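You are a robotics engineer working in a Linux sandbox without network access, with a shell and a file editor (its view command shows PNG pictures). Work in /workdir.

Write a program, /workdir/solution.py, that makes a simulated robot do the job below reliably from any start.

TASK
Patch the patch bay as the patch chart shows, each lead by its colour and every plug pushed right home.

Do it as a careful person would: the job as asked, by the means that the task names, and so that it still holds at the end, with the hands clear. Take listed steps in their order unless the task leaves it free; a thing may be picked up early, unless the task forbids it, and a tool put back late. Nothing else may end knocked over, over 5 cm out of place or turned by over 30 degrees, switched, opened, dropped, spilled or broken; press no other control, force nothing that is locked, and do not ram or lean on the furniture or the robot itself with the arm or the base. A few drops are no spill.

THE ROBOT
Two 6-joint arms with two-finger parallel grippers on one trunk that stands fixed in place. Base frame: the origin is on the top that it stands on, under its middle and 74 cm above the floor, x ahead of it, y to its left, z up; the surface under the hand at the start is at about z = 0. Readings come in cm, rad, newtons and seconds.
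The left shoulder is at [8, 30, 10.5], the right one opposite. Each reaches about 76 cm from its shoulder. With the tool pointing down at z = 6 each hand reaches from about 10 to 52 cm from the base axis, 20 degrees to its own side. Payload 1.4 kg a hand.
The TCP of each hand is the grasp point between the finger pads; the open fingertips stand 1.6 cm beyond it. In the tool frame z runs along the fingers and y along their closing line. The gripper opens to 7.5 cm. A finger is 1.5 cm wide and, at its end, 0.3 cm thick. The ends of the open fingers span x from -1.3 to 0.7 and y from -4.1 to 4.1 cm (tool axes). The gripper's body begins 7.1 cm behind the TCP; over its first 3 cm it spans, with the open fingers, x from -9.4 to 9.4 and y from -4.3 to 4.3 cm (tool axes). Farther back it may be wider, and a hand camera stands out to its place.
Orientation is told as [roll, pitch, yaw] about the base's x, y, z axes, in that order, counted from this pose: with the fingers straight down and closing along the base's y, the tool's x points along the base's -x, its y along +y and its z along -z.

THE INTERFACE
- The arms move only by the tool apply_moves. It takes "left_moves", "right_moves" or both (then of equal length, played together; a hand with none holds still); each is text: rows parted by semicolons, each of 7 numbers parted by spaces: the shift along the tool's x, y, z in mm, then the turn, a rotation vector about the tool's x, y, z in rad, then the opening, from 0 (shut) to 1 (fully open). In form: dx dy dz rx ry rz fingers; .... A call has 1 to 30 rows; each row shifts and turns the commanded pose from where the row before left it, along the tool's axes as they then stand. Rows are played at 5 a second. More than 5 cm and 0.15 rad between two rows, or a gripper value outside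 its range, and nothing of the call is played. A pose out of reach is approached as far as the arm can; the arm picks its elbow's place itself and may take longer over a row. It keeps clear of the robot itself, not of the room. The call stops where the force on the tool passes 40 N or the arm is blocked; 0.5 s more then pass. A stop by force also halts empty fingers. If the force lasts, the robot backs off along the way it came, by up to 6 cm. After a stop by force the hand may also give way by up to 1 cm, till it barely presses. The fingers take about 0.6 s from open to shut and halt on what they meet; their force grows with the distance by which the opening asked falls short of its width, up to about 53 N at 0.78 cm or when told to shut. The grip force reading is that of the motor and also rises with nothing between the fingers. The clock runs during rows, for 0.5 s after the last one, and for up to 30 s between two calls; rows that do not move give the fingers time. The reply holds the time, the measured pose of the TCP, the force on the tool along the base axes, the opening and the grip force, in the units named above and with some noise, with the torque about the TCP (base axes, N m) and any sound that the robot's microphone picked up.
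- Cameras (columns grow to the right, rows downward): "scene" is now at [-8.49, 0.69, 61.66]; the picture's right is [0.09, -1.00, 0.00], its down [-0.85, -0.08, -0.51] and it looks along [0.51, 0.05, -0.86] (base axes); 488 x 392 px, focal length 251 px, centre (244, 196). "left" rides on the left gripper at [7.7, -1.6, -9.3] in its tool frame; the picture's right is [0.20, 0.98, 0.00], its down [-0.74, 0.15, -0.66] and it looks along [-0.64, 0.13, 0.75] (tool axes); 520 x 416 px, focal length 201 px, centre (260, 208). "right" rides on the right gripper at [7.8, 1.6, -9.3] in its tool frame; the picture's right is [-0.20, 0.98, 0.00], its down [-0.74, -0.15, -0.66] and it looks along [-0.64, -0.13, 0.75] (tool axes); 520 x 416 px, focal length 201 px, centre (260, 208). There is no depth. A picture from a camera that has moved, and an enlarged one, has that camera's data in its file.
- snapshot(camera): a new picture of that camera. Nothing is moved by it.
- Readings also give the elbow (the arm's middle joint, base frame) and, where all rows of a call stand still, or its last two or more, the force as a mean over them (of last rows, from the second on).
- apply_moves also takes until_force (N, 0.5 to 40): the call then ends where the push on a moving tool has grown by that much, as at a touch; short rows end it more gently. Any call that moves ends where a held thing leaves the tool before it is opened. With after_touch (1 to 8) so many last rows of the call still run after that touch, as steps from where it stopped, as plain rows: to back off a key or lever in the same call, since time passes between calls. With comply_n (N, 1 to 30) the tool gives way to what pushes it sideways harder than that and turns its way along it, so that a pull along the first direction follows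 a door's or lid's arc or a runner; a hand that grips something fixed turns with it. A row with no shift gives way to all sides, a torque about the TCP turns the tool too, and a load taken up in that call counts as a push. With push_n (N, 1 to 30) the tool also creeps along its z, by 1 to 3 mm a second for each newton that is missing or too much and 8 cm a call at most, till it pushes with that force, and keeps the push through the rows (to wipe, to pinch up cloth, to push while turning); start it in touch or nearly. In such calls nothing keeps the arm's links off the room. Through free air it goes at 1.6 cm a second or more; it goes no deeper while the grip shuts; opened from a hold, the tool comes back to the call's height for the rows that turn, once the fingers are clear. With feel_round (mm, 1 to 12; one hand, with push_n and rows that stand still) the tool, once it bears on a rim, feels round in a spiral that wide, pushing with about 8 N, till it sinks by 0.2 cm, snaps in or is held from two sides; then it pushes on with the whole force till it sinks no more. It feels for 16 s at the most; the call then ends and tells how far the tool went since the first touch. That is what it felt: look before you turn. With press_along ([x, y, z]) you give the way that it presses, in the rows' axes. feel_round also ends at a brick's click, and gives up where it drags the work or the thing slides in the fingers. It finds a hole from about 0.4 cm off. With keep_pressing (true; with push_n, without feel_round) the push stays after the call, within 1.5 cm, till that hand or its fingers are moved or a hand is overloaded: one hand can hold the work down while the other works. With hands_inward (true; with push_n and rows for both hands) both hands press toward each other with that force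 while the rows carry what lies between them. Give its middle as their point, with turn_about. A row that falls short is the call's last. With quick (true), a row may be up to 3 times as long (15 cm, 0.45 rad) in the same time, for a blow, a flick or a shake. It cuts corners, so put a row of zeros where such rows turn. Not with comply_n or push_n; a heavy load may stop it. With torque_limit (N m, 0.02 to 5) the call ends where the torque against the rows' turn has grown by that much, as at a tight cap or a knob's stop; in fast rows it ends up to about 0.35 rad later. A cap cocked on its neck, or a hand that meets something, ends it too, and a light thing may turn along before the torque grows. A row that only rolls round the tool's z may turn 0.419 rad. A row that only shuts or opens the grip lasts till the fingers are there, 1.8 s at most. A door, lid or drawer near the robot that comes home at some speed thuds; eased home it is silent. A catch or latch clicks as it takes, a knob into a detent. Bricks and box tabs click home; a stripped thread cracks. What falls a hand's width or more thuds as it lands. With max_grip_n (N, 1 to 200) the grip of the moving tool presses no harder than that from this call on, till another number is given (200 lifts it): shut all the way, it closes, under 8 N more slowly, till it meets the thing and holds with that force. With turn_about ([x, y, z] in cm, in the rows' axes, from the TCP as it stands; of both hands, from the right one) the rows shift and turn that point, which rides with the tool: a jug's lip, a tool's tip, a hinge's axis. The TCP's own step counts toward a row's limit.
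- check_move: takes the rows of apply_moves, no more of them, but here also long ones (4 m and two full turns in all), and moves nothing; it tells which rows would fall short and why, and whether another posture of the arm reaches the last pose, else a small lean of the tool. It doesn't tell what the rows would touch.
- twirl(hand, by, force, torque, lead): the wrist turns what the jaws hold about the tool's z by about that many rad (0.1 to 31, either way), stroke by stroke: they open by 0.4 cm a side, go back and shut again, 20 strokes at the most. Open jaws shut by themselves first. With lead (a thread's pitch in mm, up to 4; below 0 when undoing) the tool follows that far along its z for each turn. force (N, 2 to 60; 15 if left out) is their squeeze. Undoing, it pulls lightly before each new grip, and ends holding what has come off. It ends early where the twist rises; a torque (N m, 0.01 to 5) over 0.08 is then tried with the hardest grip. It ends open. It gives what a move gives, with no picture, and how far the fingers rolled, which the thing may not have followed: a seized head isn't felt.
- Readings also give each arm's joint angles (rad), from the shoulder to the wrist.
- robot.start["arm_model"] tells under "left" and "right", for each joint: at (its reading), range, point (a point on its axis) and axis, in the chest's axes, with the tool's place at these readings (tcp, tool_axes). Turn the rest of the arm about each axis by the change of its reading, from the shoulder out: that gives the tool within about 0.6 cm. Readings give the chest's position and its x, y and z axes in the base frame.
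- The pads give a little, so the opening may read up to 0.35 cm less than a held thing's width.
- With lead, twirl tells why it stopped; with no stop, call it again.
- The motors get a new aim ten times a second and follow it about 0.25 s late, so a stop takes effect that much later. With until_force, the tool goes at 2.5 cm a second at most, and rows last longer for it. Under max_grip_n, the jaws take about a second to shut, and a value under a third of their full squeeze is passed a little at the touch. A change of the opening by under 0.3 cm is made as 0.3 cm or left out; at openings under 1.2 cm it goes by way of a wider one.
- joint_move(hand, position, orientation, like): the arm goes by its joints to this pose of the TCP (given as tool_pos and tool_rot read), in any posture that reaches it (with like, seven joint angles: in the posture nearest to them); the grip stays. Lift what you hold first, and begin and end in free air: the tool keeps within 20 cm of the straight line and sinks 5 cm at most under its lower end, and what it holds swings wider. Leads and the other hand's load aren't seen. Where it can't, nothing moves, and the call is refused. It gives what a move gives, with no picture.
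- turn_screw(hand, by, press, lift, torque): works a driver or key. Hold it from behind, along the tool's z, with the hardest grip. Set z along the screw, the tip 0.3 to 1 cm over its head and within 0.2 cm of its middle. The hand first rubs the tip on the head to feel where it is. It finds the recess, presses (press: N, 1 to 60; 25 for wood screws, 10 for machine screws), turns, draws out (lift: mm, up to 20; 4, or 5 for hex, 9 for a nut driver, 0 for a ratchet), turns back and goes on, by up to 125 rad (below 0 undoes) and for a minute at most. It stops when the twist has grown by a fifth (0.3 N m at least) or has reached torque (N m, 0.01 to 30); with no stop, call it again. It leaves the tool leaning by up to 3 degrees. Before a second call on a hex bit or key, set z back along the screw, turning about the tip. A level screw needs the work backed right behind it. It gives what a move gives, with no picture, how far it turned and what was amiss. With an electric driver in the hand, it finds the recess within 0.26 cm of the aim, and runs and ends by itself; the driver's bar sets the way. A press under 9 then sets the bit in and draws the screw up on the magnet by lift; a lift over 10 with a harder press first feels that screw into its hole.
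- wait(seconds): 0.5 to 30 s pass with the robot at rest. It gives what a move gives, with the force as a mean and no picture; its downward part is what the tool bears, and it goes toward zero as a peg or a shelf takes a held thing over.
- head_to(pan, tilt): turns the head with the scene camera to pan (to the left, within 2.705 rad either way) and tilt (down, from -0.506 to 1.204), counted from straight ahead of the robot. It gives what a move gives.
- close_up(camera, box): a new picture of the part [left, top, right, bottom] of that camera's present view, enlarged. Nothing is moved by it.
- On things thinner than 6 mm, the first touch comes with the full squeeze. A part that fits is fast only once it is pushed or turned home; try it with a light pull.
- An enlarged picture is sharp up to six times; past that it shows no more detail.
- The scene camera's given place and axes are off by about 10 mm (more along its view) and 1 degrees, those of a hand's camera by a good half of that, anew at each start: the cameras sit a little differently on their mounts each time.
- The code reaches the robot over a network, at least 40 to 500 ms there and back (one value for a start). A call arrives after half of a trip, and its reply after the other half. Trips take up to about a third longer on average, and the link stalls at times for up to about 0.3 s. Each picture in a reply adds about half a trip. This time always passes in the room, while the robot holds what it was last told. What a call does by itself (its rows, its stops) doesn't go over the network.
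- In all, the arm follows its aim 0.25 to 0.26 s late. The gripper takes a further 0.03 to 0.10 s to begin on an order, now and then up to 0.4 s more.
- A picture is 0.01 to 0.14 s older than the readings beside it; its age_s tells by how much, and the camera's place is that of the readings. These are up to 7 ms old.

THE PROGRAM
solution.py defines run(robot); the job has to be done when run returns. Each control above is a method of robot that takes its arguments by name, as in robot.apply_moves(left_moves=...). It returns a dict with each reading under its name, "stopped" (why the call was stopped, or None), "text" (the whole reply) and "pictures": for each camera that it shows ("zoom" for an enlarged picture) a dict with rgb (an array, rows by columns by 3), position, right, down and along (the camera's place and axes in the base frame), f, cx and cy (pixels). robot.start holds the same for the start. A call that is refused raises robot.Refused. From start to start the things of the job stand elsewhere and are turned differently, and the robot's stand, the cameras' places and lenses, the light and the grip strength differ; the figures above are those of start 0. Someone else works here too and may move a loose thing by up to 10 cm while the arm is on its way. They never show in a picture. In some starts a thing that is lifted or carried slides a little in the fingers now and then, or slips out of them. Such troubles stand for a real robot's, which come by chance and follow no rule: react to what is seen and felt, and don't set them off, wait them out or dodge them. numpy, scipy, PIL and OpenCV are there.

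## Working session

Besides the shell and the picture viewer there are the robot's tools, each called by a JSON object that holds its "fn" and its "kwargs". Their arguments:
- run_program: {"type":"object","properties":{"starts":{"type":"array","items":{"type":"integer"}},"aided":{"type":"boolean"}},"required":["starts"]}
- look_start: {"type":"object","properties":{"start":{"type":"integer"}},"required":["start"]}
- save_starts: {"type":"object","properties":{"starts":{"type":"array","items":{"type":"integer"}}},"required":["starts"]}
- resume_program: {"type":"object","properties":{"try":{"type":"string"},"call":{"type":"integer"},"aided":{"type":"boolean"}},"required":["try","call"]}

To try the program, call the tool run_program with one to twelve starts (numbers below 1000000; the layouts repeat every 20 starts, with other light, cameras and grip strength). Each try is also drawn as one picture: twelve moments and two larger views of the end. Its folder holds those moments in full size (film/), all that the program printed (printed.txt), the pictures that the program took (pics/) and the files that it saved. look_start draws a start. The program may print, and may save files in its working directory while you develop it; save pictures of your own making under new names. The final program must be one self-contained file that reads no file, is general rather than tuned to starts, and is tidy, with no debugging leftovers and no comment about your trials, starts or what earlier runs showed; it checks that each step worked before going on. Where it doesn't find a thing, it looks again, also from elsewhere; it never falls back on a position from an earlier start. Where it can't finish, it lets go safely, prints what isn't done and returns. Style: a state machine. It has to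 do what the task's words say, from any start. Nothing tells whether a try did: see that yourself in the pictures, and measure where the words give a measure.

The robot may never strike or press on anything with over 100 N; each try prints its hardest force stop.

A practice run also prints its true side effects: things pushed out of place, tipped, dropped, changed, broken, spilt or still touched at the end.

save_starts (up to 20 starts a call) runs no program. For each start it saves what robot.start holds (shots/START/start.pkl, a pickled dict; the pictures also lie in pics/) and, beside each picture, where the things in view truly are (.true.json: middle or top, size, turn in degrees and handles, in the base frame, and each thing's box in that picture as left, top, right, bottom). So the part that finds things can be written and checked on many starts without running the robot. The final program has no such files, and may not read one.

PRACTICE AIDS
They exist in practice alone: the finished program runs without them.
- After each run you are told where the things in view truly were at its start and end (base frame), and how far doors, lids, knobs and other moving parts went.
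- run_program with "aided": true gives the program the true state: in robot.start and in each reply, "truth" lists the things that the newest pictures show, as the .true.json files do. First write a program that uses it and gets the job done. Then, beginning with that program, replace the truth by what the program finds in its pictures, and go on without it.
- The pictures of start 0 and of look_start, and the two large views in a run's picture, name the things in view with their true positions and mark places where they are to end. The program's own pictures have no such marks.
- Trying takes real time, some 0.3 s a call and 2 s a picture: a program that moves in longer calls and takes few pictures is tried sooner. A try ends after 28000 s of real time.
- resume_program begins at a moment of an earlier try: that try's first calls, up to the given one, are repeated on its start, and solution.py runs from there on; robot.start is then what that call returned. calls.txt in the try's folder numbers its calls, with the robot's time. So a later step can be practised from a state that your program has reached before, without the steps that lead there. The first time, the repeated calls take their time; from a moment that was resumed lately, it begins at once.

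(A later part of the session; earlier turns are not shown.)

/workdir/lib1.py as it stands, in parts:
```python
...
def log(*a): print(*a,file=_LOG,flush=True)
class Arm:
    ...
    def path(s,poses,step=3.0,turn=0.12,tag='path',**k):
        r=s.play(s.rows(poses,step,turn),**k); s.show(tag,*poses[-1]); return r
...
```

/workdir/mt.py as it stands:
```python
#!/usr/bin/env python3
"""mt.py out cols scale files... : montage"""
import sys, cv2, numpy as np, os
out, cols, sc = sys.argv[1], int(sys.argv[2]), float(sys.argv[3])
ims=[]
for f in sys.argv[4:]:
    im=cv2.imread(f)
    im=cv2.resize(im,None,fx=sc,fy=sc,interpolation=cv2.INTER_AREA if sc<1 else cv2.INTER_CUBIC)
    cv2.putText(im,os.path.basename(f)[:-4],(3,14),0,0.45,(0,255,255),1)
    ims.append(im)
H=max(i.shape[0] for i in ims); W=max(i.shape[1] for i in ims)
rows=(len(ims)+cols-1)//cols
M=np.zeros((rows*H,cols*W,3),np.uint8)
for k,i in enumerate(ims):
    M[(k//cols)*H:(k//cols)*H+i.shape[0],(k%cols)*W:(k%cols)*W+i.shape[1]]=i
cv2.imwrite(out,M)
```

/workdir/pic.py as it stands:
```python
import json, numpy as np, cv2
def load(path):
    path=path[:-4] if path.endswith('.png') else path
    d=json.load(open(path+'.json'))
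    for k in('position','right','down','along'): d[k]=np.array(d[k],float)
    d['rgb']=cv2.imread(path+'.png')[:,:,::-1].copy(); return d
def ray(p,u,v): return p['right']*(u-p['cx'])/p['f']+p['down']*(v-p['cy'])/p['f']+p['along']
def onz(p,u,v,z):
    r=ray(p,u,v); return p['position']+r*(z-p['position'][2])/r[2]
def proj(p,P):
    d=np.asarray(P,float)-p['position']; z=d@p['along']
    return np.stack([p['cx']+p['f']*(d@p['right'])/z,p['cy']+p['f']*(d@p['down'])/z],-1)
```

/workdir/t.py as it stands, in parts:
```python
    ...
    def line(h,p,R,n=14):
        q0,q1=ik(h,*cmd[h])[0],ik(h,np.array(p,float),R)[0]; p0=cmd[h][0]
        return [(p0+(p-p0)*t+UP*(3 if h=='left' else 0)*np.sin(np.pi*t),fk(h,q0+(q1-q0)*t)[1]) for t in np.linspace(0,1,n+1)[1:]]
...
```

View /workdir/v/a.png

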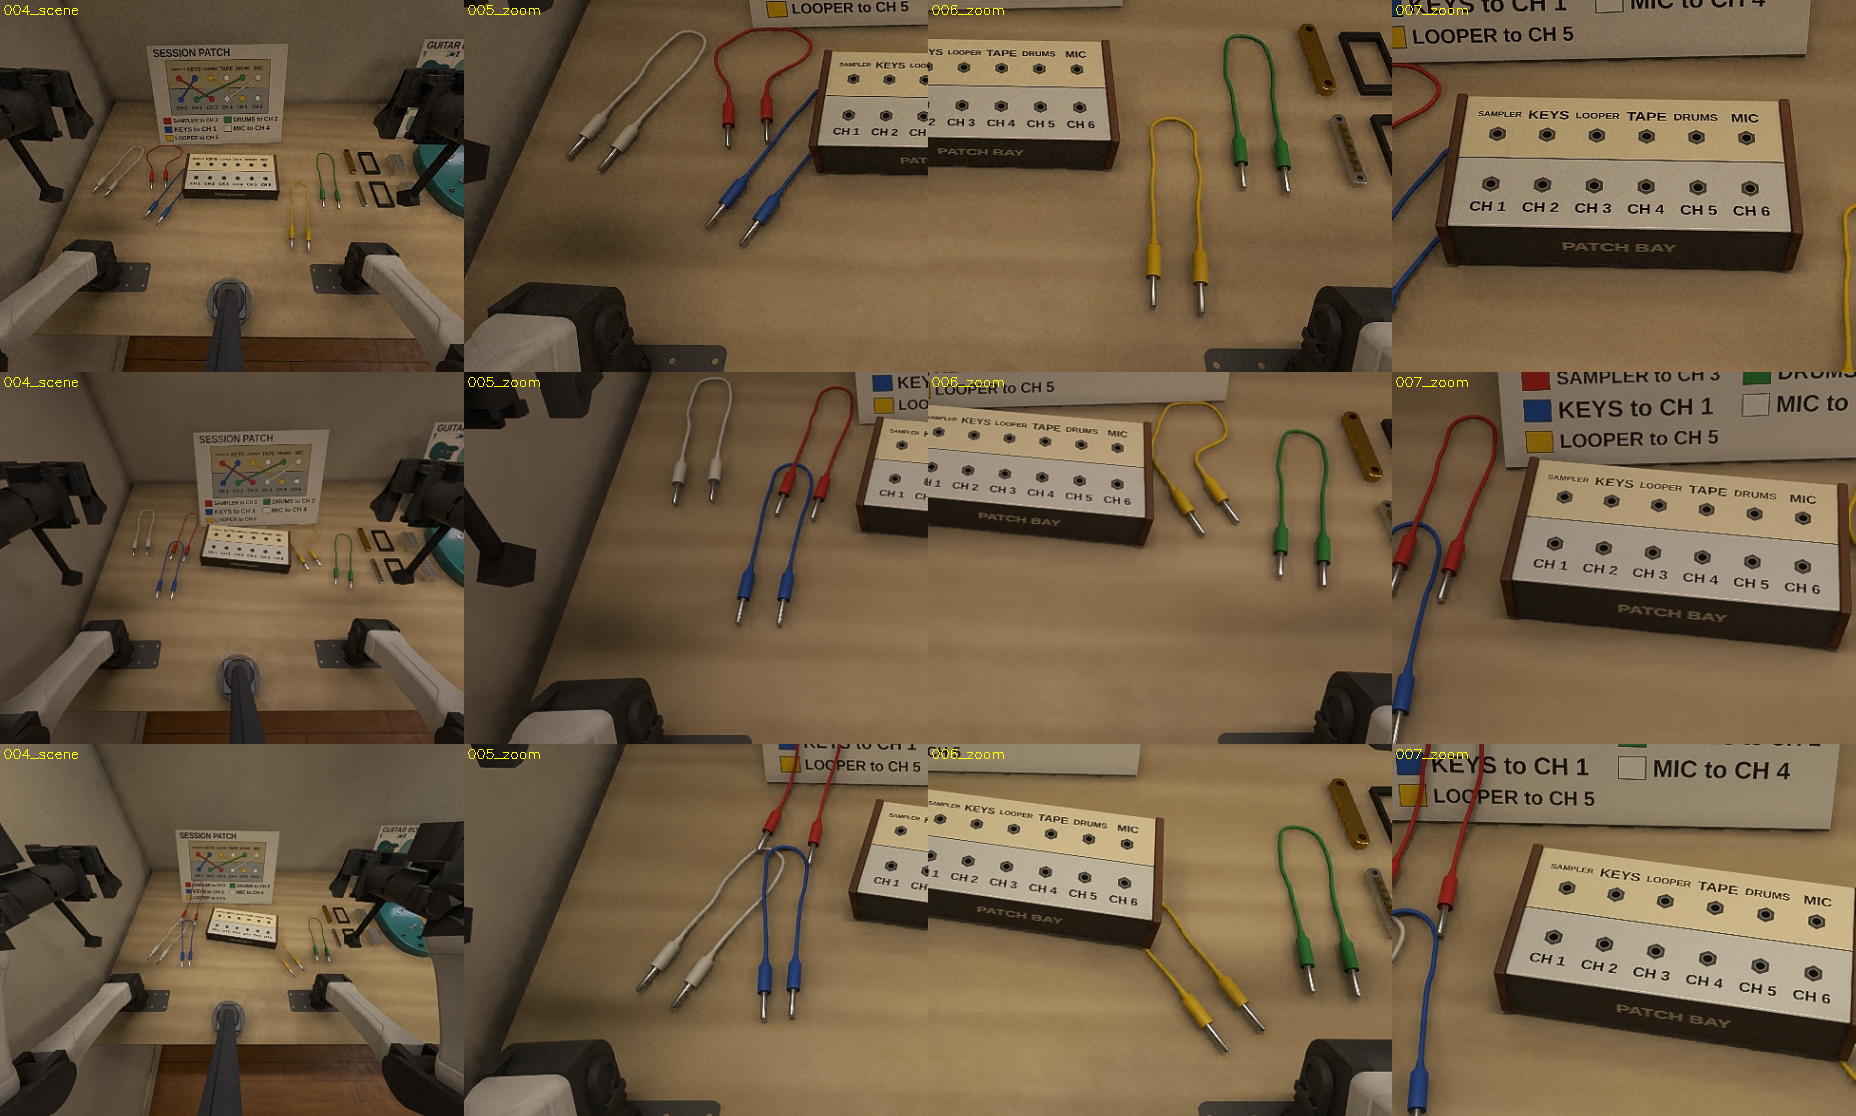

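```bash
cd /workdir; ls shots/3/pics; head -c 900 shots/3/pics/000_left.true.json; echo; python3 mt.py v/a.png 8 0.46 $(for s in $(seq 0 19); do echo shots/$s/pics/000_left.png shots/$s/pics/000_right.png; done)
```

```text
000_left.json
000_left.png
000_left.true.json
000_right.json
000_right.png
000_right.true.json
000_scene.json
000_scene.png
000_scene.true.json
{"time_s": 0.0, "things": [{"name": "red lead", "centre": [27.8, 14.2, 0.9], "corners": [[22.3, 8.0, 0.7], [24.3, 7.4, 0.7], [31.2, 19.8, 0.5], [29.8, 21.0, 1.8]], "top_z": 2.5}, {"name": "red plug", "centre": [21.3, 13.4, 0.7], "size": [1.4, 1.4, 7.2], "yaw": -118.0, "tilt": 90, "foot_top_z": [0.0, 1.4]}, {"name": "red plug", "centre": [19.3, 9.6, 0.7], "size": [1.4, 1.4, 7.2], "yaw": -118.0, "tilt": 90, "foot_top_z": [0.0, 1.4]}, {"name": "blue lead", "centre": [50.2, 29.6, 0.3], "corners": [[41.9, 29.7, 0.7], [55.7, 26.1, 0.2], [56.9, 29.3, 0.2], [43.0, 33.9, 0.7]], "top_z": 0.7, "box": [217, 157, 291, 240]}, {"name": "blue plug", "centre": [39.8, 34.8, 0.7], "size": [1.4, 1.4, 7.2], "yaw": -106.0, "tilt": 90, "foot_top_z": [0.0, 1.4], "box": [288, 112, 330, 173]}, {"name": "blue plug", "centre": [38.6, 30.6, 0.7], "size": [1.4, 1.4, 7.2], "yaw": -106.0, "tilt": 90, "foot_top_z": [0.0
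```

View /workdir/v/a.png

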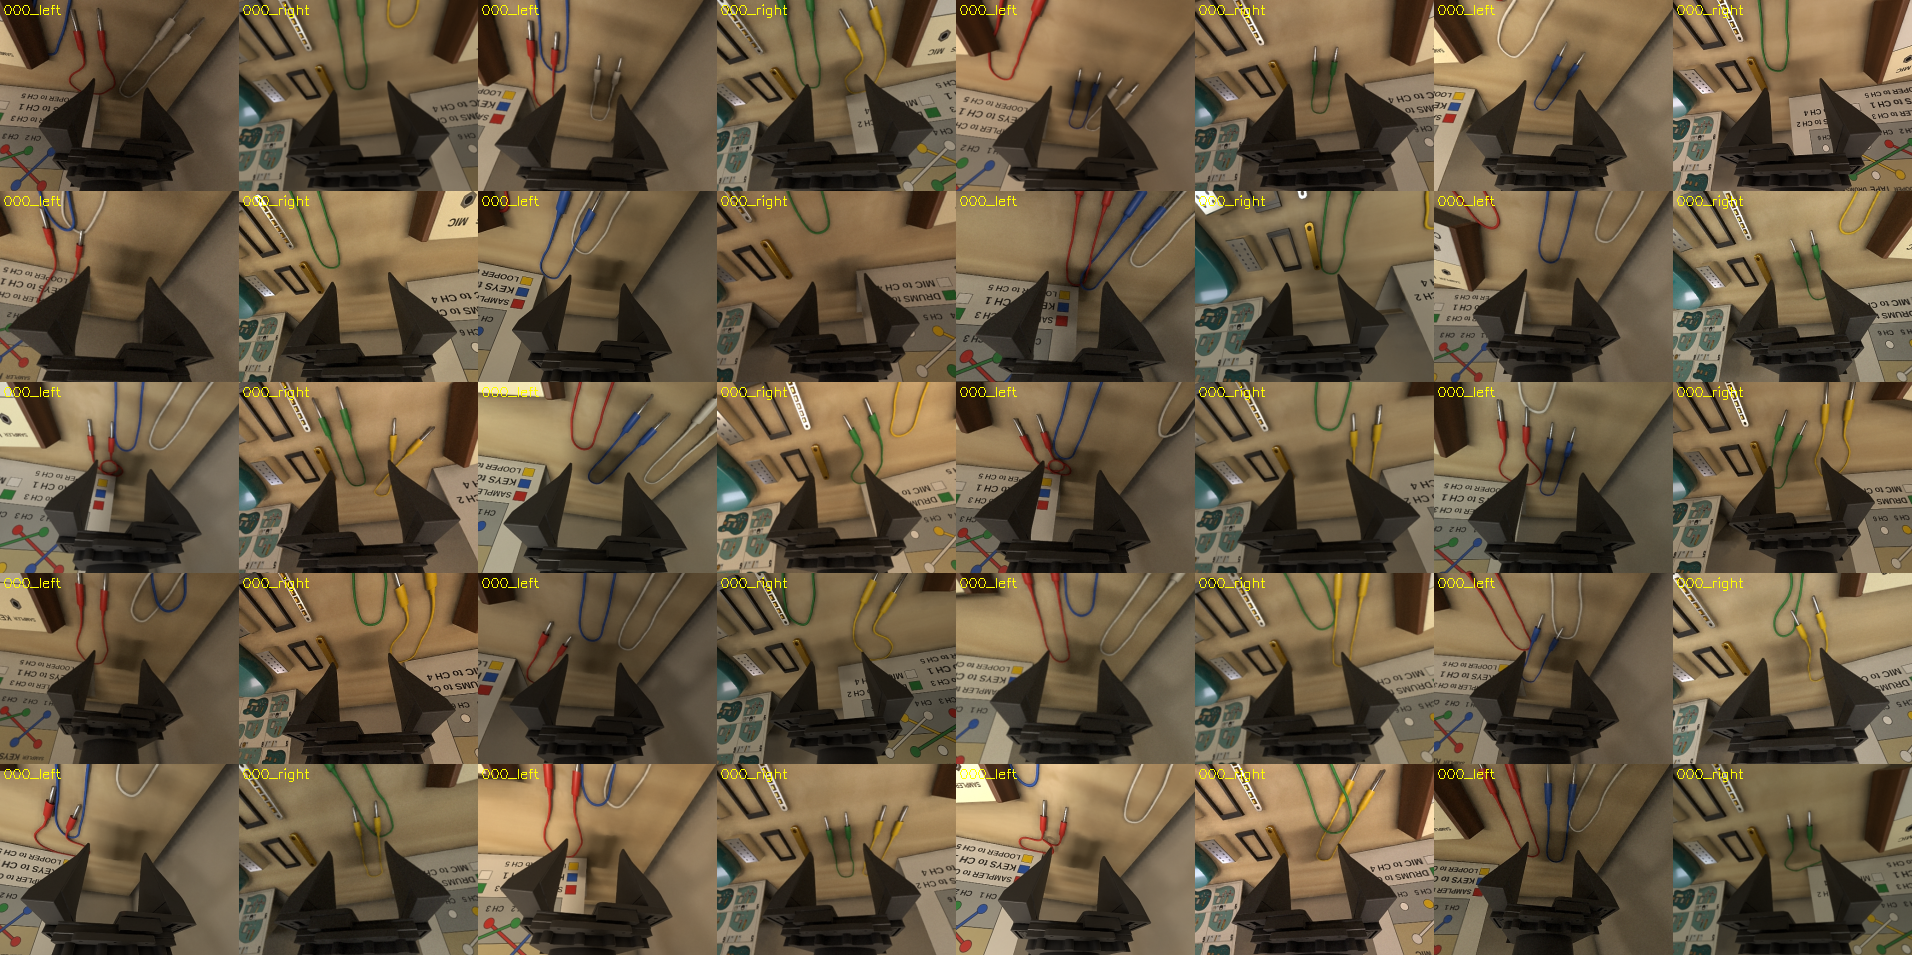

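```bash
cd /workdir; cat > v/col.py <<'EOF'
import json,cv2,numpy as np
np.set_printoptions(precision=2,suppress=True,linewidth=200)
def chroma(rgb):
    L=np.log(cv2.GaussianBlur(rgb.astype(np.float32),(0,0),0.8)+6)
    return np.dstack([L[...,0]-L[...,1],L[...,2]-L[...,1],L.mean(2)])
def ref(c):
    m=(c[...,2]>np.log(60))&(c[...,1]<-0.15)&(c[...,0]>0)&(c[...,0]<0.5)&(c[...,1]>-0.7)
    return np.median(c[m],0)
res={}
W=np.full((900,1200,3),255,np.uint8)
cols={'red':(0,0,255),'blue':(255,0,0),'green':(0,160,0),'yellow':(0,200,220),'white':(120,120,120)}
for s in range(20):
  for cam in('left','right'):
    rgb=cv2.imread(f'shots/{s}/pics/000_{cam}.png')[:,:,::-1]; c=chroma(rgb); r=ref(c)
    T=json.load(open(f'shots/{s}/pics/000_{cam}.true.json'))['things']
    print(s,cam,r,end=' ')
    for t in T:
        if 'plug' in t['name'] and 'box' in t:
            l,tp,rr,b=t['box']; n=t['name'].split()[0]
            p=(c[max(tp,0):b,max(l,0):rr]-r).reshape(-1,3)
            if len(p)<600 or tp<=0: continue
            d={'red':(1,0),'blue':(-.3,1),'green':(-1,0),'yellow':(0,-1),'white':(-.4,1)}[n]
            if n=='white': p=p[p[:,2]>np.percentile(p[:,2],50)]
            sc=p[:,:2]@d; q=p[sc>np.percentile(sc,92)]; m=np.median(q,0); res.setdefault(n,[]).append(m)
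            cv2.circle(W,(int(600+m[0]*400),int(450-m[1]*300)),4,cols[n],-1)
    print()
for n in res: a=np.array(res[n]); print(n,len(a),np.median(a,0),a.min(0),a.max(0))
cv2.circle(W,(600,450),5,0,-1); cv2.imwrite('v/a.png',W)
EOF
python3 v/col.py | tail -22
```

```text
11 right [ 0.19 -0.35  4.71] 
12 left [ 0.16 -0.31  4.48] 
12 right [ 0.24 -0.38  4.7 ] 
13 left [ 0.17 -0.3   4.38] 
13 right [ 0.16 -0.33  4.58] 
14 left [ 0.15 -0.32  4.66] 
14 right [ 0.17 -0.33  4.74] 
15 left [ 0.15 -0.31  4.58] 
15 right [ 0.14 -0.3   4.93] 
16 left [ 0.14 -0.3   4.72] 
16 right [ 0.14 -0.31  4.7 ] 
17 left [ 0.19 -0.35  4.82] 
17 right [ 0.18 -0.33  4.81] 
18 left [ 0.16 -0.32  4.83] 
18 right [ 0.21 -0.31  4.92] 
19 left [ 0.15 -0.31  4.43] 
19 right [ 0.13 -0.34  4.6 ] 
red 18 [ 1.09  0.03 -0.57] [ 1.05 -0.   -0.74] [ 1.13  0.07 -0.44]
white 7 [-0.11  0.22  0.4 ] [-0.13  0.16  0.3 ] [-0.08  0.25  0.57]
yellow 12 [ 0.08 -1.32 -0.34] [ 0.07 -1.4  -0.56] [ 0.1  -1.1  -0.21]
blue 10 [-0.52  0.83 -0.53] [-0.6   0.78 -1.07] [-0.44  0.87 -0.46]
green 14 [-0.87 -0.43 -0.71] [-0.92 -0.46 -1.05] [-0.82 -0.42 -0.54]
```

```bash
cd /workdir; P=runs/016_start0/pics; python3 mt.py v/a.png 3 1.2 $P/009_zoom.png $P/019_zoom.png $P/024_zoom.png $P/029_zoom.png $P/031_zoom.png $P/040_zoom.png; cat $P/040_zoom.json
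```

```text
{"position": [14.29, 3.53, 18.27], "right": [0.7515, 0.6005, -0.2732], "down": [0.2935, 0.0665, 0.9536], "along": [0.5908, -0.7969, -0.1263], "f": 527.0, "cx": 246.9, "cy": 290.4, "age_s": 0.035}
```

View /workdir/v/a.png

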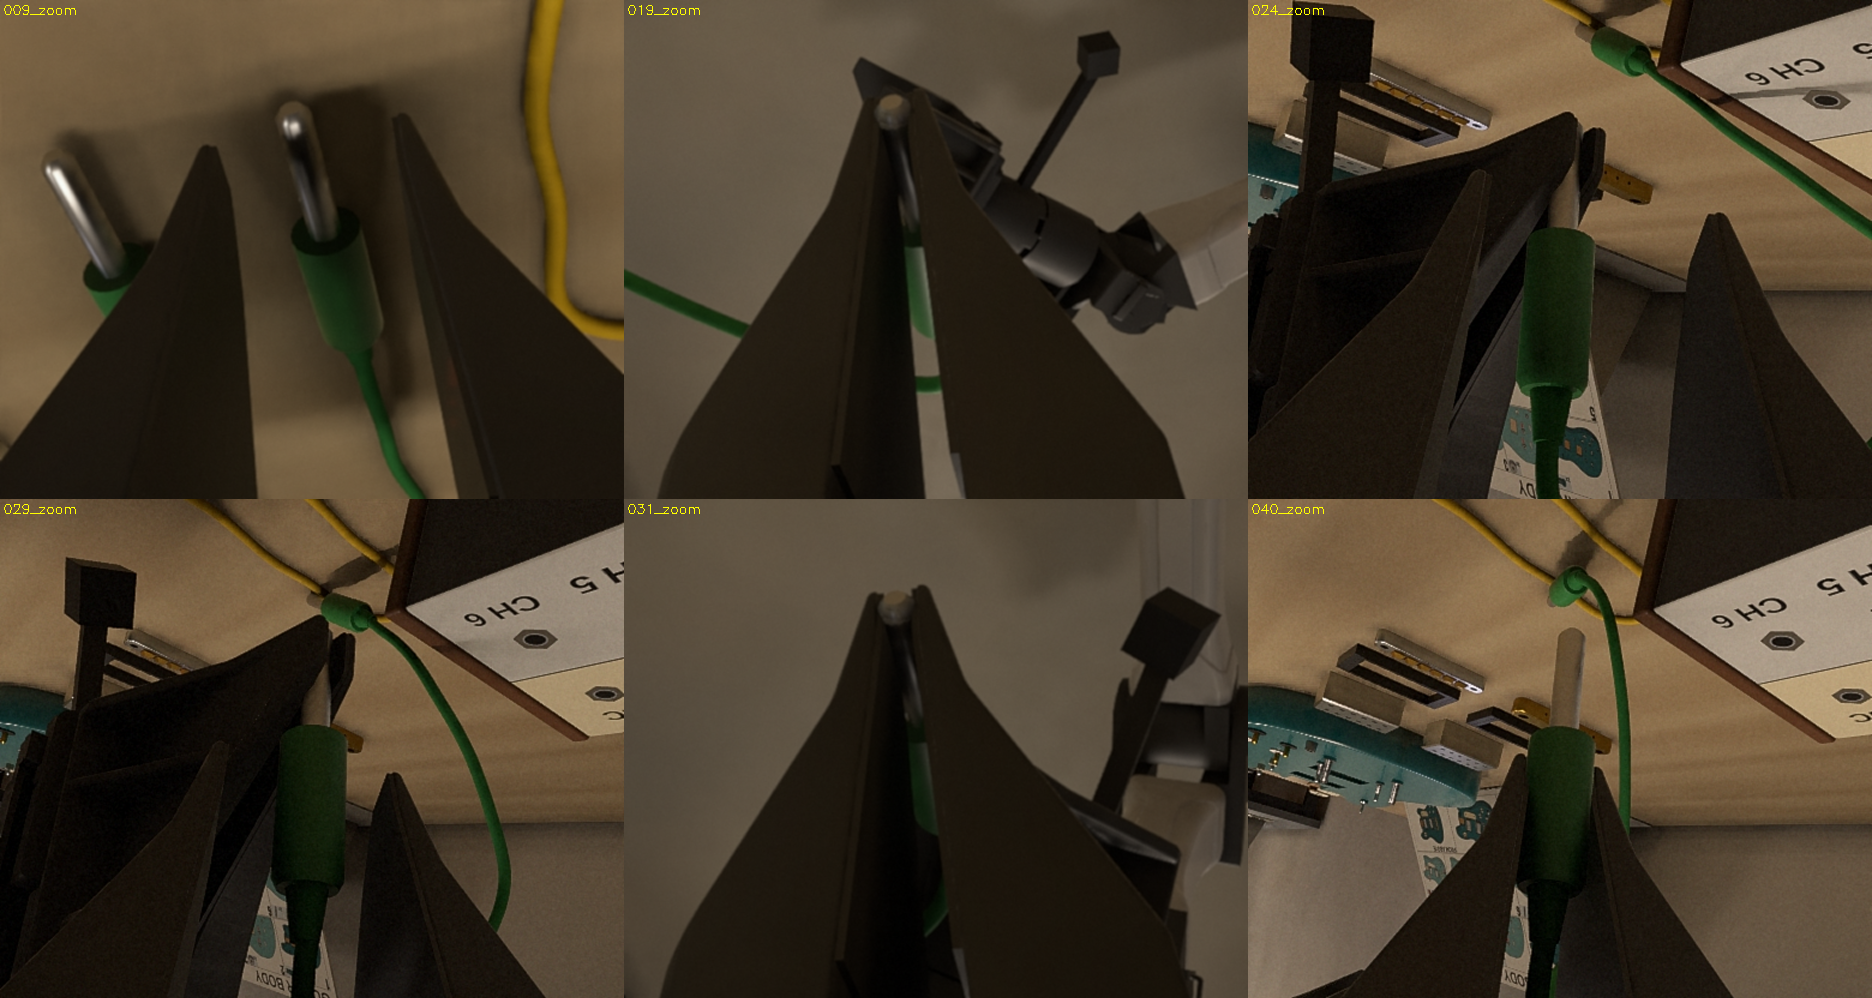

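```bash
cd /workdir; cat > v/fing.py <<'EOF'
import sys,pickle; sys.path.insert(0,'.')
from lib1 import *
from pic import *
ims=[]
for s in range(20):
  st=pickle.load(open(f'shots/{s}/start.pkl','rb'))
  for h in('left','right'):
    p=st['pictures'][h]; P=np.array(st[h+'_tool_pos']); R=Rot.from_euler('xyz',st[h+'_tool_rot']).as_matrix()@R0
    for k in('position','right','down','along'): p[k]=np.array(p[k])
    if s<5: print(s,h,R.T@(p['position']-P),R.T@p['along'],p['f'],p['rgb'].shape)
    t=[]
    for sg in(-1,1):
        u,v=proj(p,P+R@[0.7,sg*3.85,1.6]); im=cv2.getRectSubPix(p['rgb'][:,:,::-1].copy(),(50,50),(float(u-.5),float(v-.5)))
        im=cv2.resize(im,None,fx=2,fy=2,interpolation=cv2.INTER_CUBIC); cv2.circle(im,(50,50),2,(255,255,0),-1); t.append(im)
    ims.append(np.hstack(t+[np.zeros((100,8,3),np.uint8)]))
cv2.imwrite('v/a.png',np.vstack([np.hstack(ims[i:i+8]) for i in range(0,40,8)]))
EOF
python3 v/fing.py
```

```text
0 left [ 7.75 -1.69 -9.38] [-0.64  0.13  0.75] 201.4 (416, 520, 3)
0 right [ 7.88  1.63 -9.25] [-0.64 -0.13  0.75] 201.4 (416, 520, 3)
1 left [ 7.71 -1.68 -9.38] [-0.64  0.13  0.75] 201.4 (416, 520, 3)
1 right [ 7.86  1.65 -9.24] [-0.64 -0.13  0.75] 201.4 (416, 520, 3)
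2 left [ 7.77 -1.58 -9.42] [-0.64  0.13  0.75] 201.4 (416, 520, 3)
2 right [ 7.66  1.57 -9.23] [-0.64 -0.13  0.75] 201.4 (416, 520, 3)
3 left [ 7.69 -1.58 -9.36] [-0.64  0.13  0.75] 201.4 (416, 520, 3)
3 right [ 7.75  1.51 -9.27] [-0.64 -0.14  0.75] 201.4 (416, 520, 3)
4 left [ 7.77 -1.7  -9.4 ] [-0.64  0.13  0.75] 201.4 (416, 520, 3)
4 right [ 7.81  1.69 -9.27] [-0.64 -0.14  0.75] 201.4 (416, 520, 3)
```

View /workdir/v/a.png

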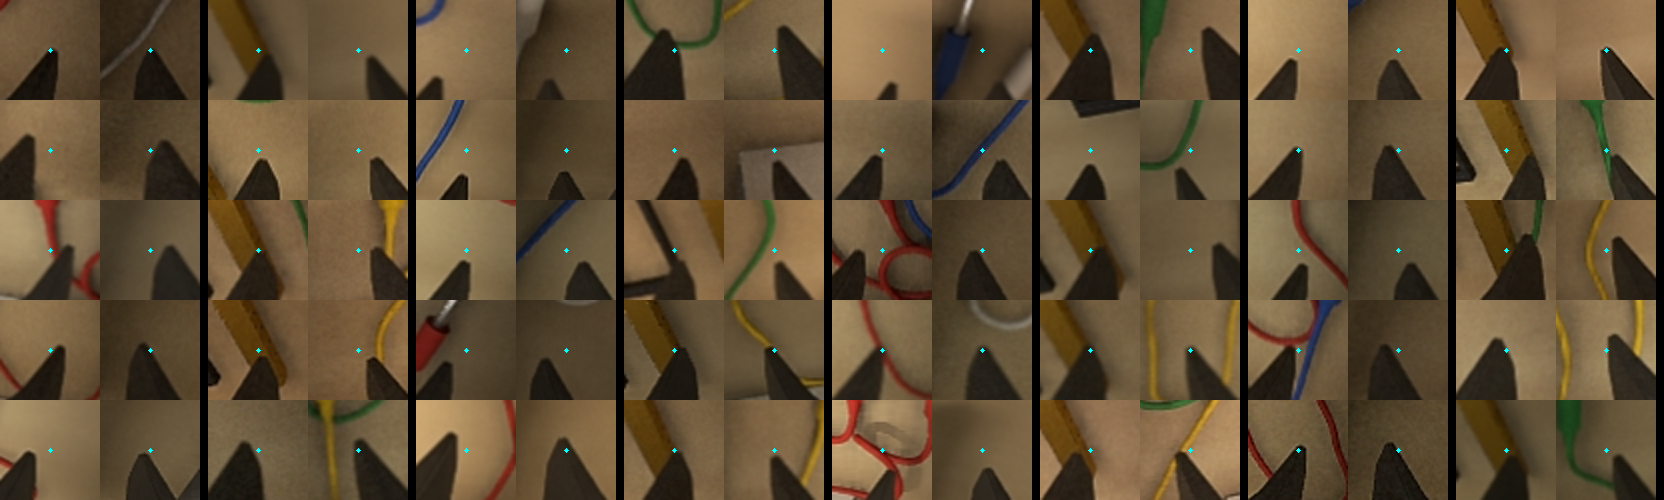

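```bash
mkdir -p /workdir/src; cd /workdir; cat > src/a_head.py <<'EOF'
"""Patches a patch bay as its chart shows.

One hand picks a lying plug by its pin and stands it up; the other takes it by the barrel, finds the
jack with its own camera and rocks the plug in under a firm push until it snaps home.
Lengths are in cm, in the robot's base frame unless a name says otherwise.
"""
from collections import namedtuple

import cv2
import numpy as np
from scipy.optimize import least_squares
from scipy.spatial.transform import Rotation

UP = np.array([0.0, 0.0, 1.0])

# A plug: a pin, then a barrel. It is told by the barrel's middle and the direction of the pin.
PIN_LENGTH, PIN_RADIUS = 3.0, 0.32
BARREL_HALF, BARREL_RADIUS = 1.65, 0.7
TIP = BARREL_HALF + PIN_LENGTH
Plug = namedtuple('Plug', 'centre axis score')

# The bay, in its own axes: x to the back, y to the left, z up, from the middle of the panel.
PANEL_Z = 5.8
BAY_HALF = np.array([6.7, 13.8])
JACKS = np.array([[[x, 10.0 - 4.0 * column, 0.0] for column in range(6)] for x in (2.5, -2.5)])
Pose = namedtuple('Pose', 'p R')


def unit(v):
    v = np.asarray(v, float)
    return v / np.linalg.norm(v, axis=-1, keepdims=True)


def turn(rotvec):
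    return Rotation.from_rotvec(rotvec).as_matrix()


def rotvec(matrix):
    return Rotation.from_matrix(matrix).as_rotvec()


def turn_onto(a, b):
    """The smallest rotation that takes the unit vector a to b."""
    w = np.cross(a, b)
    return turn(w * np.arctan2(np.linalg.norm(w), a @ b) / max(np.linalg.norm(w), 1e-9))


def heading(degrees):
    a = np.radians(degrees)
    return np.stack([np.cos(a), np.sin(a), 0 * a], -1)


def bearing(v):
    return float(np.degrees(np.arctan2(v[1], v[0])))


def about_z(degrees):
    return turn(np.radians(degrees) * UP)


def flat_distance(a, b):
    return float(np.hypot(a[0] - b[0], a[1] - b[1]))


def ramp(x, low, high):
    return np.clip((x - low) / (high - low), 0, 1)


EOF
cat > src/b_view.py <<'EOF'
# ---------------------------------------------------------------- pictures

# Colours as (log R/G, log B/G), counted from neutral grey.
HUES = {'red': (1.2, -0.19), 'blue': (-0.41, 0.61), 'yellow': (0.19, -1.54), 'green': (-0.76, -0.65)}
WOOD = np.array([0.11, -0.22])
COLOURS = (*HUES, 'white')


def log_colours(rgb, blur=0.8):
    return np.log(cv2.GaussianBlur(np.asarray(rgb, np.float32), (0, 0), blur) + 6)


def chroma(logs):
    return logs[..., [0, 2]] - logs[..., [1]]


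def table_tone(rgb):
    """The table's log colour in a picture that shows much of it; it serves as white balance."""
    logs = log_colours(rgb).reshape(-1, 3)
    tone = np.array([0.2, -0.36])
    for reach in (0.25, 0.12, 0.08):
        alike = (np.linalg.norm(chroma(logs) - tone, axis=1) < reach) & (logs[:, 1] > np.percentile(logs[:, 1], 35))
        tone = np.median(chroma(logs[alike]), axis=0)
    level = np.median(logs[alike, 1])
    return np.array([tone[0] + level, level, tone[1] + level])


def sample(image, uv):
    """Values of an image at pixel positions; those of its border beyond it."""
    points = np.asarray(uv, np.float32).reshape(-1, 2)
    count = len(points)
    points = np.resize(points, (-(-count // 512), 512, 2))
    values = cv2.remap(image, points, None, cv2.INTER_LINEAR, borderMode=cv2.BORDER_REPLICATE)
    return values.reshape(-1, *image.shape[2:])[:count].reshape(*np.shape(uv)[:-1], *image.shape[2:])


class View:
    """A picture and its camera."""

    def __init__(self, picture, tone):
        self.rgb = np.asarray(picture['rgb'], np.float32)
        self.eye = np.array(picture['position'], float)
        self.axes = np.array([picture['right'], picture['down'], picture['along']], float)
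        self.f = picture['f']
        self.middle = np.array([picture['cx'], picture['cy']]) - 0.5
        self.size = np.array(self.rgb.shape[1::-1])
        self.logs = (log_colours(self.rgb) - tone + [WOOD[0], 0, WOOD[1]]).astype(np.float32)
        self.grey = self.logs.mean(axis=2)

    def move(self, shift, rotation=np.eye(3), about=None):
        """Corrects the camera's pose."""
        about = self.eye if about is None else about
        self.eye = about + rotation @ (self.eye - about) + shift
        self.axes = self.axes @ rotation.T
        return self

    def project(self, points):
        d = (points - self.eye) @ self.axes.T
        return self.middle + self.f * d[..., :2] / np.maximum(d[..., 2:], 0.1)

    def shows(self, points, margin=0):
        uv = self.project(points)
        return np.all((uv >= margin) & (uv <= self.size - 1 - margin), axis=-1)

    def rays(self, uv):
        xy = (np.asarray(uv, float) - self.middle) / self.f
        return unit(xy @ self.axes[:2] + self.axes[2])

    def on_plane(self, uv, point, normal=UP):
        rays = self.rays(uv)
        return self.eye + rays * ((point - self.eye) @ normal / (rays @ normal))[..., None]

    def likeness(self, colour):
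        """How much each pixel looks like a lead of that colour, from 0 to 1."""
        c = chroma(self.logs)
        if colour == 'white':
            towards_grey = 1 - c @ WOOD / (WOOD @ WOOD)
            like = ramp(towards_grey, 0.3, 0.65) * ramp(np.linalg.norm(c, axis=2), 0.36, 0.22)
            return (like * ramp(self.grey, -0.9, -0.45)).astype(np.float32)
        hue = np.array(HUES[colour])
        along = c @ hue / (hue @ hue)
        across = np.abs(c @ [-hue[1], hue[0]]) / (hue @ hue)
        low = 0.4 if colour == 'yellow' else 0.3
        return (ramp(along, low, low + 0.22) * ramp(across / np.maximum(along, 0.1), 0.5, 0.3)).astype(np.float32)


EOF
cat > src/c_plug.py <<'EOF'
# ---------------------------------------------------------------- plugs

def plug_scores(view, like, centres, axes):
    """How well the picture shows a plug at each centre (rows) with each axis (columns)."""
    sight = unit(centres - view.eye)[:, None]
    across = np.cross(axes[None], sight)
    sine = np.maximum(np.linalg.norm(across, axis=-1, keepdims=True), 0.3)
    across = across / sine
    rim = BARREL_RADIUS * np.sqrt(1 - np.minimum(sine, 1) ** 2) / sine

    def pixels(along, side, beyond=0):
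        along, side = (x.ravel() for x in np.meshgrid(along, side))
        along = along + np.sign(along) * beyond
        return view.project(centres[:, None, None] + along[..., None] * axes[None, :, None]
                            + side[:, None] * across[:, :, None])

    def edge(inner, outer):
        step = np.linalg.norm(sample(view.logs, inner) - sample(view.logs, outer), axis=-1)
        return (sample(like, inner) * ramp(step, 0.08, 0.35)).mean(axis=-1)

    body = np.linspace(-1.3, 1.3, 5)
    filled = sample(like, pixels(body, [-0.3, 0, 0.3])).mean(axis=-1)
    sides = [edge(pixels(body, [0.5 * s]), pixels(body, [0.92 * s])) for s in (-1, 1)]
    ends = edge(pixels([-1.35, 1.35], [-0.45, 0.45]), pixels([-1.9, 1.9], [-0.55, 0.55], 0.6 * rim))
    cable = sample(like, pixels([-2.0, -2.4, -2.8], [0], rim)).mean(axis=-1)
    pin = [2.2, 2.7, 3.2, 3.7]
    metal = sample(view.logs, pixels(pin, [-0.15, 0.15], 0.6 * rim))
    beside = sample(view.logs, pixels(pin, [-0.6, 0.6], 0.6 * rim))
    stands_out = ramp(np.linalg.norm(metal - beside, axis=-1), 0.1, 0.5).mean(axis=-1)
    coloured = sample(like, pixels(pin, [-0.15, 0, 0.15], rim)).mean(axis=-1)
    barrel = filled * (0.3 * (sides[0] + sides[1]) + 0.2 * np.minimum(*sides) + 0.2 * ends)
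    return barrel * (0.55 + 0.25 * cable + 0.2 * stands_out - 0.2 * coloured)


def find_plugs(view, colour, point, normal, axes, allowed, least=0.4):
    """Plugs whose barrels lie in a plane, best first. `allowed` tells where to look in it."""
    like = view.likeness(colour)
    scale = view.f / np.linalg.norm(point - view.eye)
    width = max(2, int(0.5 * scale))
    solid = cv2.blur(like, (width, width)) > 0.7
    stride = max(1, int(0.14 * scale))
    uv = np.argwhere(solid[::stride, ::stride])[:, ::-1] * stride
    centres = view.on_plane(uv, point, normal)
    centres = centres[allowed(centres) & ((centres - view.eye) @ view.axes[2] > 0)]
    if not len(centres):
        return []
    scores = np.vstack([plug_scores(view, like, centres[i:i + 200], axes) for i in range(0, len(centres), 200)])
    found = []
    for i in np.argsort(-scores.max(axis=1)):
        if scores[i].max() < least:
            break
        if all(np.linalg.norm(centres[i] - other.centre) > 1.3 + abs(unit(centres[i] - other.centre) @ other.axis)
               for other in found):
            found.append(Plug(centres[i], axes[scores[i].argmax()], float(scores[i].max())))
    return found


def barrel_outline(view, centre, axis):
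    """Corners and outward normals of the barrel's convex outline in a picture."""
    a = unit(np.cross(axis, centre - view.eye))
    angles = np.linspace(0, 2 * np.pi, 32, endpoint=False)[:, None]
    ring = np.cos(angles) * a + np.sin(angles) * np.cross(axis, a)
    bevel = 0.07
    rings = [centre + end * (BARREL_HALF - cut) * axis + (BARREL_RADIUS - bevel + cut) * ring
             for end in (-1, 1) for cut in (0, bevel)]
    uv = view.project(np.vstack(rings))
    corners = uv[cv2.convexHull(uv.astype(np.float32), returnPoints=False).ravel()]
    edges = unit(np.roll(corners, -1, axis=0) - corners)
    normals = edges[:, ::-1] * [1, -1]
    return corners, normals * np.sign(np.sum(normals * (corners - corners.mean(axis=0))))


def outline_edges(view, like, centre, axis, reach):
    """Where the picture has the barrel's edge, within `reach` cm of the outline of that pose."""
    corners, normals = barrel_outline(view, centre, axis)
    lengths = np.linalg.norm(np.roll(corners, -1, axis=0) - corners, axis=1)
    ends = np.cumsum(lengths)
    places = np.linspace(0, ends[-1], 120, endpoint=False)
    side = np.searchsorted(ends, places, side='right')
    normals = normals[side]
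    points = corners[side] + (places - ends[side] + lengths[side])[:, None] * unit(
        np.roll(corners, -1, axis=0) - corners)[side]
    scale = view.f / np.linalg.norm(centre - view.eye)
    offsets = np.arange(-reach * scale - 1, reach * scale + 1.01, 0.5)
    lines = points[:, None] + offsets[:, None] * normals[:, None]
    smooth = cv2.GaussianBlur(view.rgb, (0, 0), 1.0)
    near, far = normals[:, None], max(2.5, 0.1 * scale) * normals[:, None]
    slope = np.linalg.norm(sample(smooth, lines + near) - sample(smooth, lines - near), axis=-1)
    step = np.linalg.norm(sample(view.logs, lines + far) - sample(view.logs, lines - far), axis=-1)
    inside = sample(like, lines - far)
    worth = inside * ramp(step, 0.08, 0.3) * (1.1 - sample(like, lines + far))
    worth = cv2.GaussianBlur(worth.astype(np.float32), (0, 0), 3.0, sigmaY=0.6)
    merit = slope * worth * np.exp(-0.5 * (offsets / (reach * scale + 1)) ** 2)
    peak = (slope[:, 1:-1] >= slope[:, :-2]) & (slope[:, 1:-1] > slope[:, 2:])
    best = 1 + np.argmax(merit[:, 1:-1] * peak, axis=1)
    rows = np.arange(len(points))
    before, at, after = (slope[rows, best + k] for k in (-1, 0, 1))
    fine = np.clip(0.25 * (before - after) / np.minimum(before - 2 * at + after, -1e-6), -0.5, 0.5)
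    good = peak[rows, best - 1] & (inside[rows, best] > 0.4) & (step[rows, best] > 0.12)
    return (points + (offsets[best] + fine)[:, None] * normals)[good]


def fit_plug(view, colour, guess, doubt=(1.0, 0.3), reaches=(0.4, 0.25, 0.12, 0.08)):
    """Fits the barrel's outline. `doubt` is the guess's error in cm and rad.

    The score is the share of the outline that the picture bears out.
    """
    like = view.likeness(colour)
    scale = view.f / np.linalg.norm(guess.centre - view.eye)
    a = unit(np.cross(guess.axis, guess.centre - view.eye))
    tilts = np.array([a, np.cross(guess.axis, a)])

    def pose(x):
        return guess.centre + x[:3], unit(guess.axis + x[3:] @ tilts)

    def misses(x, points):
        corners, normals = barrel_outline(view, *pose(x))
        return np.max(points @ normals.T - np.sum(corners * normals, axis=1), axis=1) / scale

    def residuals(x, points, noise):
        return np.r_[0.4 * np.arctan(misses(x, points) / noise), x[:3] / doubt[0], x[3:] / doubt[1]]

    x = np.zeros(5)
    for reach in reaches:
        points = outline_edges(view, like, *pose(x), reach)
        if len(points) < 25:
            return Plug(*pose(x), 0.0)
        x = least_squares(residuals, x, args=(points, reach / 4), diff_step=None, x_scale=[1, 1, 1, 0.3, 0.3],
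                          max_nfev=25).x
    return Plug(*pose(x), float(np.sum(np.abs(misses(x, points)) < 0.04) / 120))


EOF
cat > v/dev.py <<'EOF'
import glob,json,sys,time,pickle,os
for f in sorted(glob.glob('/workdir/src/[a-y]_*.py')): exec(compile(open(f).read(),f,'exec'))
np.set_printoptions(precision=2,suppress=True,linewidth=200)
def load(path):
    path=path[:-4] if path.endswith('.png') else path
    d=json.load(open(path+'.json')); d['rgb']=cv2.imread(path+'.png')[:,:,::-1].copy(); return d
def bgr(v,g=1.0): return np.clip(v.rgb[:,:,::-1]*g,0,255).astype(np.uint8).copy()
def ip(p): return tuple(int(round(x*16)) for x in p)
def draw(im,v,p,col=(255,255,0),txt=True):
    c,_=barrel_outline(v,p.centre,p.axis); cv2.polylines(im,[np.round(c*16).astype(np.int32)],True,col,1,cv2.LINE_AA,4)
    cv2.line(im,ip(v.project(p.centre+1.65*p.axis)),ip(v.project(p.centre+TIP*p.axis)),col,1,cv2.LINE_AA,4)
    if txt: cv2.putText(im,'%.2f'%p.score,tuple(int(x) for x in v.project(p.centre)+8),0,0.4,col,1)
def mont(ims,cols,out='/workdir/v/a.png',sc=1):
    H=max(i.shape[0] for i in ims); W=max(i.shape[1] for i in ims); rows=-(-len(ims)//cols); M=np.zeros((rows*H,cols*W,3),np.uint8)
    for k,i in enumerate(ims): M[k//cols*H:k//cols*H+i.shape[0],k%cols*W:k%cols*W+i.shape[1]]=i if i.ndim==3 else i[...,None]
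    cv2.imwrite(out,cv2.resize(M,None,fx=sc,fy=sc,interpolation=cv2.INTER_AREA))
EOF
cat > v/t1.py <<'EOF'
exec(open('/workdir/v/dev.py').read())
ims=[]
for s in range(10):
    d=f'runs/010_start{s}/pics/'; tone=table_tone(load(d+'004_scene')['rgb'])
    for k in('005_zoom','006_zoom'):
        v=View(load(d+k),tone); im=bgr(v,1.3); t=time.time()
        for c in COLOURS:
            ps=find_plugs(v,c,np.array([30,0,0.7]),UP,heading(np.arange(0,360,7.5)),lambda P:(P[:,0]>8)&(P[:,0]<48),0.3)
            for p in ps: draw(im,v,p)
            if ps: print(s,k,c,[round(p.score,2) for p in ps],end=' | ')
        print('%.1fs'%(time.time()-t)); ims.append(im)
mont(ims[:12],4); mont(ims[12:],4,'/workdir/v/b.png')
EOF
python3 v/t1.py
```

```text
0 005_zoom red [0.99, 0.97, 0.3] | 0 005_zoom blue [0.96, 0.95] | 0 005_zoom white [0.82, 0.8, 0.64, 0.63, 0.55, 0.53, 0.5, 0.49, 0.49, 0.47, 0.45, 0.44, 0.39, 0.39, 0.36, 0.35, 0.35, 0.34, 0.33, 0.33, 0.31] | 4.7s
0 006_zoom yellow [0.92, 0.92, 0.75, 0.63, 0.45] | 0 006_zoom green [0.92, 0.91] | 0 006_zoom white [0.71, 0.65, 0.63, 0.63, 0.63, 0.55, 0.54, 0.53, 0.49, 0.49, 0.48, 0.48, 0.47, 0.44, 0.44, 0.43, 0.42, 0.42, 0.41, 0.39, 0.39, 0.38, 0.37, 0.35, 0.35, 0.34, 0.33, 0.31, 0.3] | 4.2s
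1 005_zoom red [0.95, 0.94] | 1 005_zoom blue [0.93, 0.93] | 1 005_zoom white [0.73, 0.71, 0.64, 0.54, 0.54, 0.5, 0.48, 0.48, 0.48, 0.4, 0.39, 0.38, 0.37, 0.36, 0.33, 0.3] | 2.2s
1 006_zoom yellow [0.95, 0.93, 0.75, 0.71, 0.37] | 1 006_zoom green [0.94, 0.92] | 1 006_zoom white [0.72, 0.63, 0.62, 0.61, 0.61, 0.57, 0.56, 0.56, 0.52, 0.51, 0.51, 0.51, 0.5, 0.5, 0.49, 0.49, 0.46, 0.43, 0.42, 0.42, 0.4, 0.4, 0.37, 0.37, 0.36, 0.34, 0.34, 0.34, 0.31, 0.3] | 4.1s
2 005_zoom red [0.93, 0.91] | 2 005_zoom blue [0.69, 0.64] | 0.5s
2 006_zoom yellow [0.94, 0.93, 0.76, 0.73, 0.56] | 2 006_zoom green [0.76, 0.76] | 1.1s
3 005_zoom red [0.95, 0.95, 0.36] | 3 005_zoom blue [0.96, 0.94] | 0.5s
3 006_zoom yellow [0.95, 0.95, 0.74, 0.72, 0.62] | 3 006_zoom green [0.84, 0.79] | 0.8s
4 005_zoom red [0.95, 0.89] | 4 005_zoom blue [0.91, 0.8] | 0.3s
4 006_zoom yellow [0.96, 0.94, 0.75, 0.7, 0.5] | 4 006_zoom green [0.81, 0.77] | 0.8sTraceback (most recent call last):
  File "/workdir/v/t1.py", line 4, in <module>
    d=f'runs/010_start{s}/pics/'; tone=table_tone(load(d+'004_scene')['rgb'])
                                                  ~~~~^^^^^^^^^^^^^^^
  File "<string>", line 6, in load
FileNotFoundError: [Errno 2] No such file or directory: 'runs/010_start5/pics/004_scene.json'
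```

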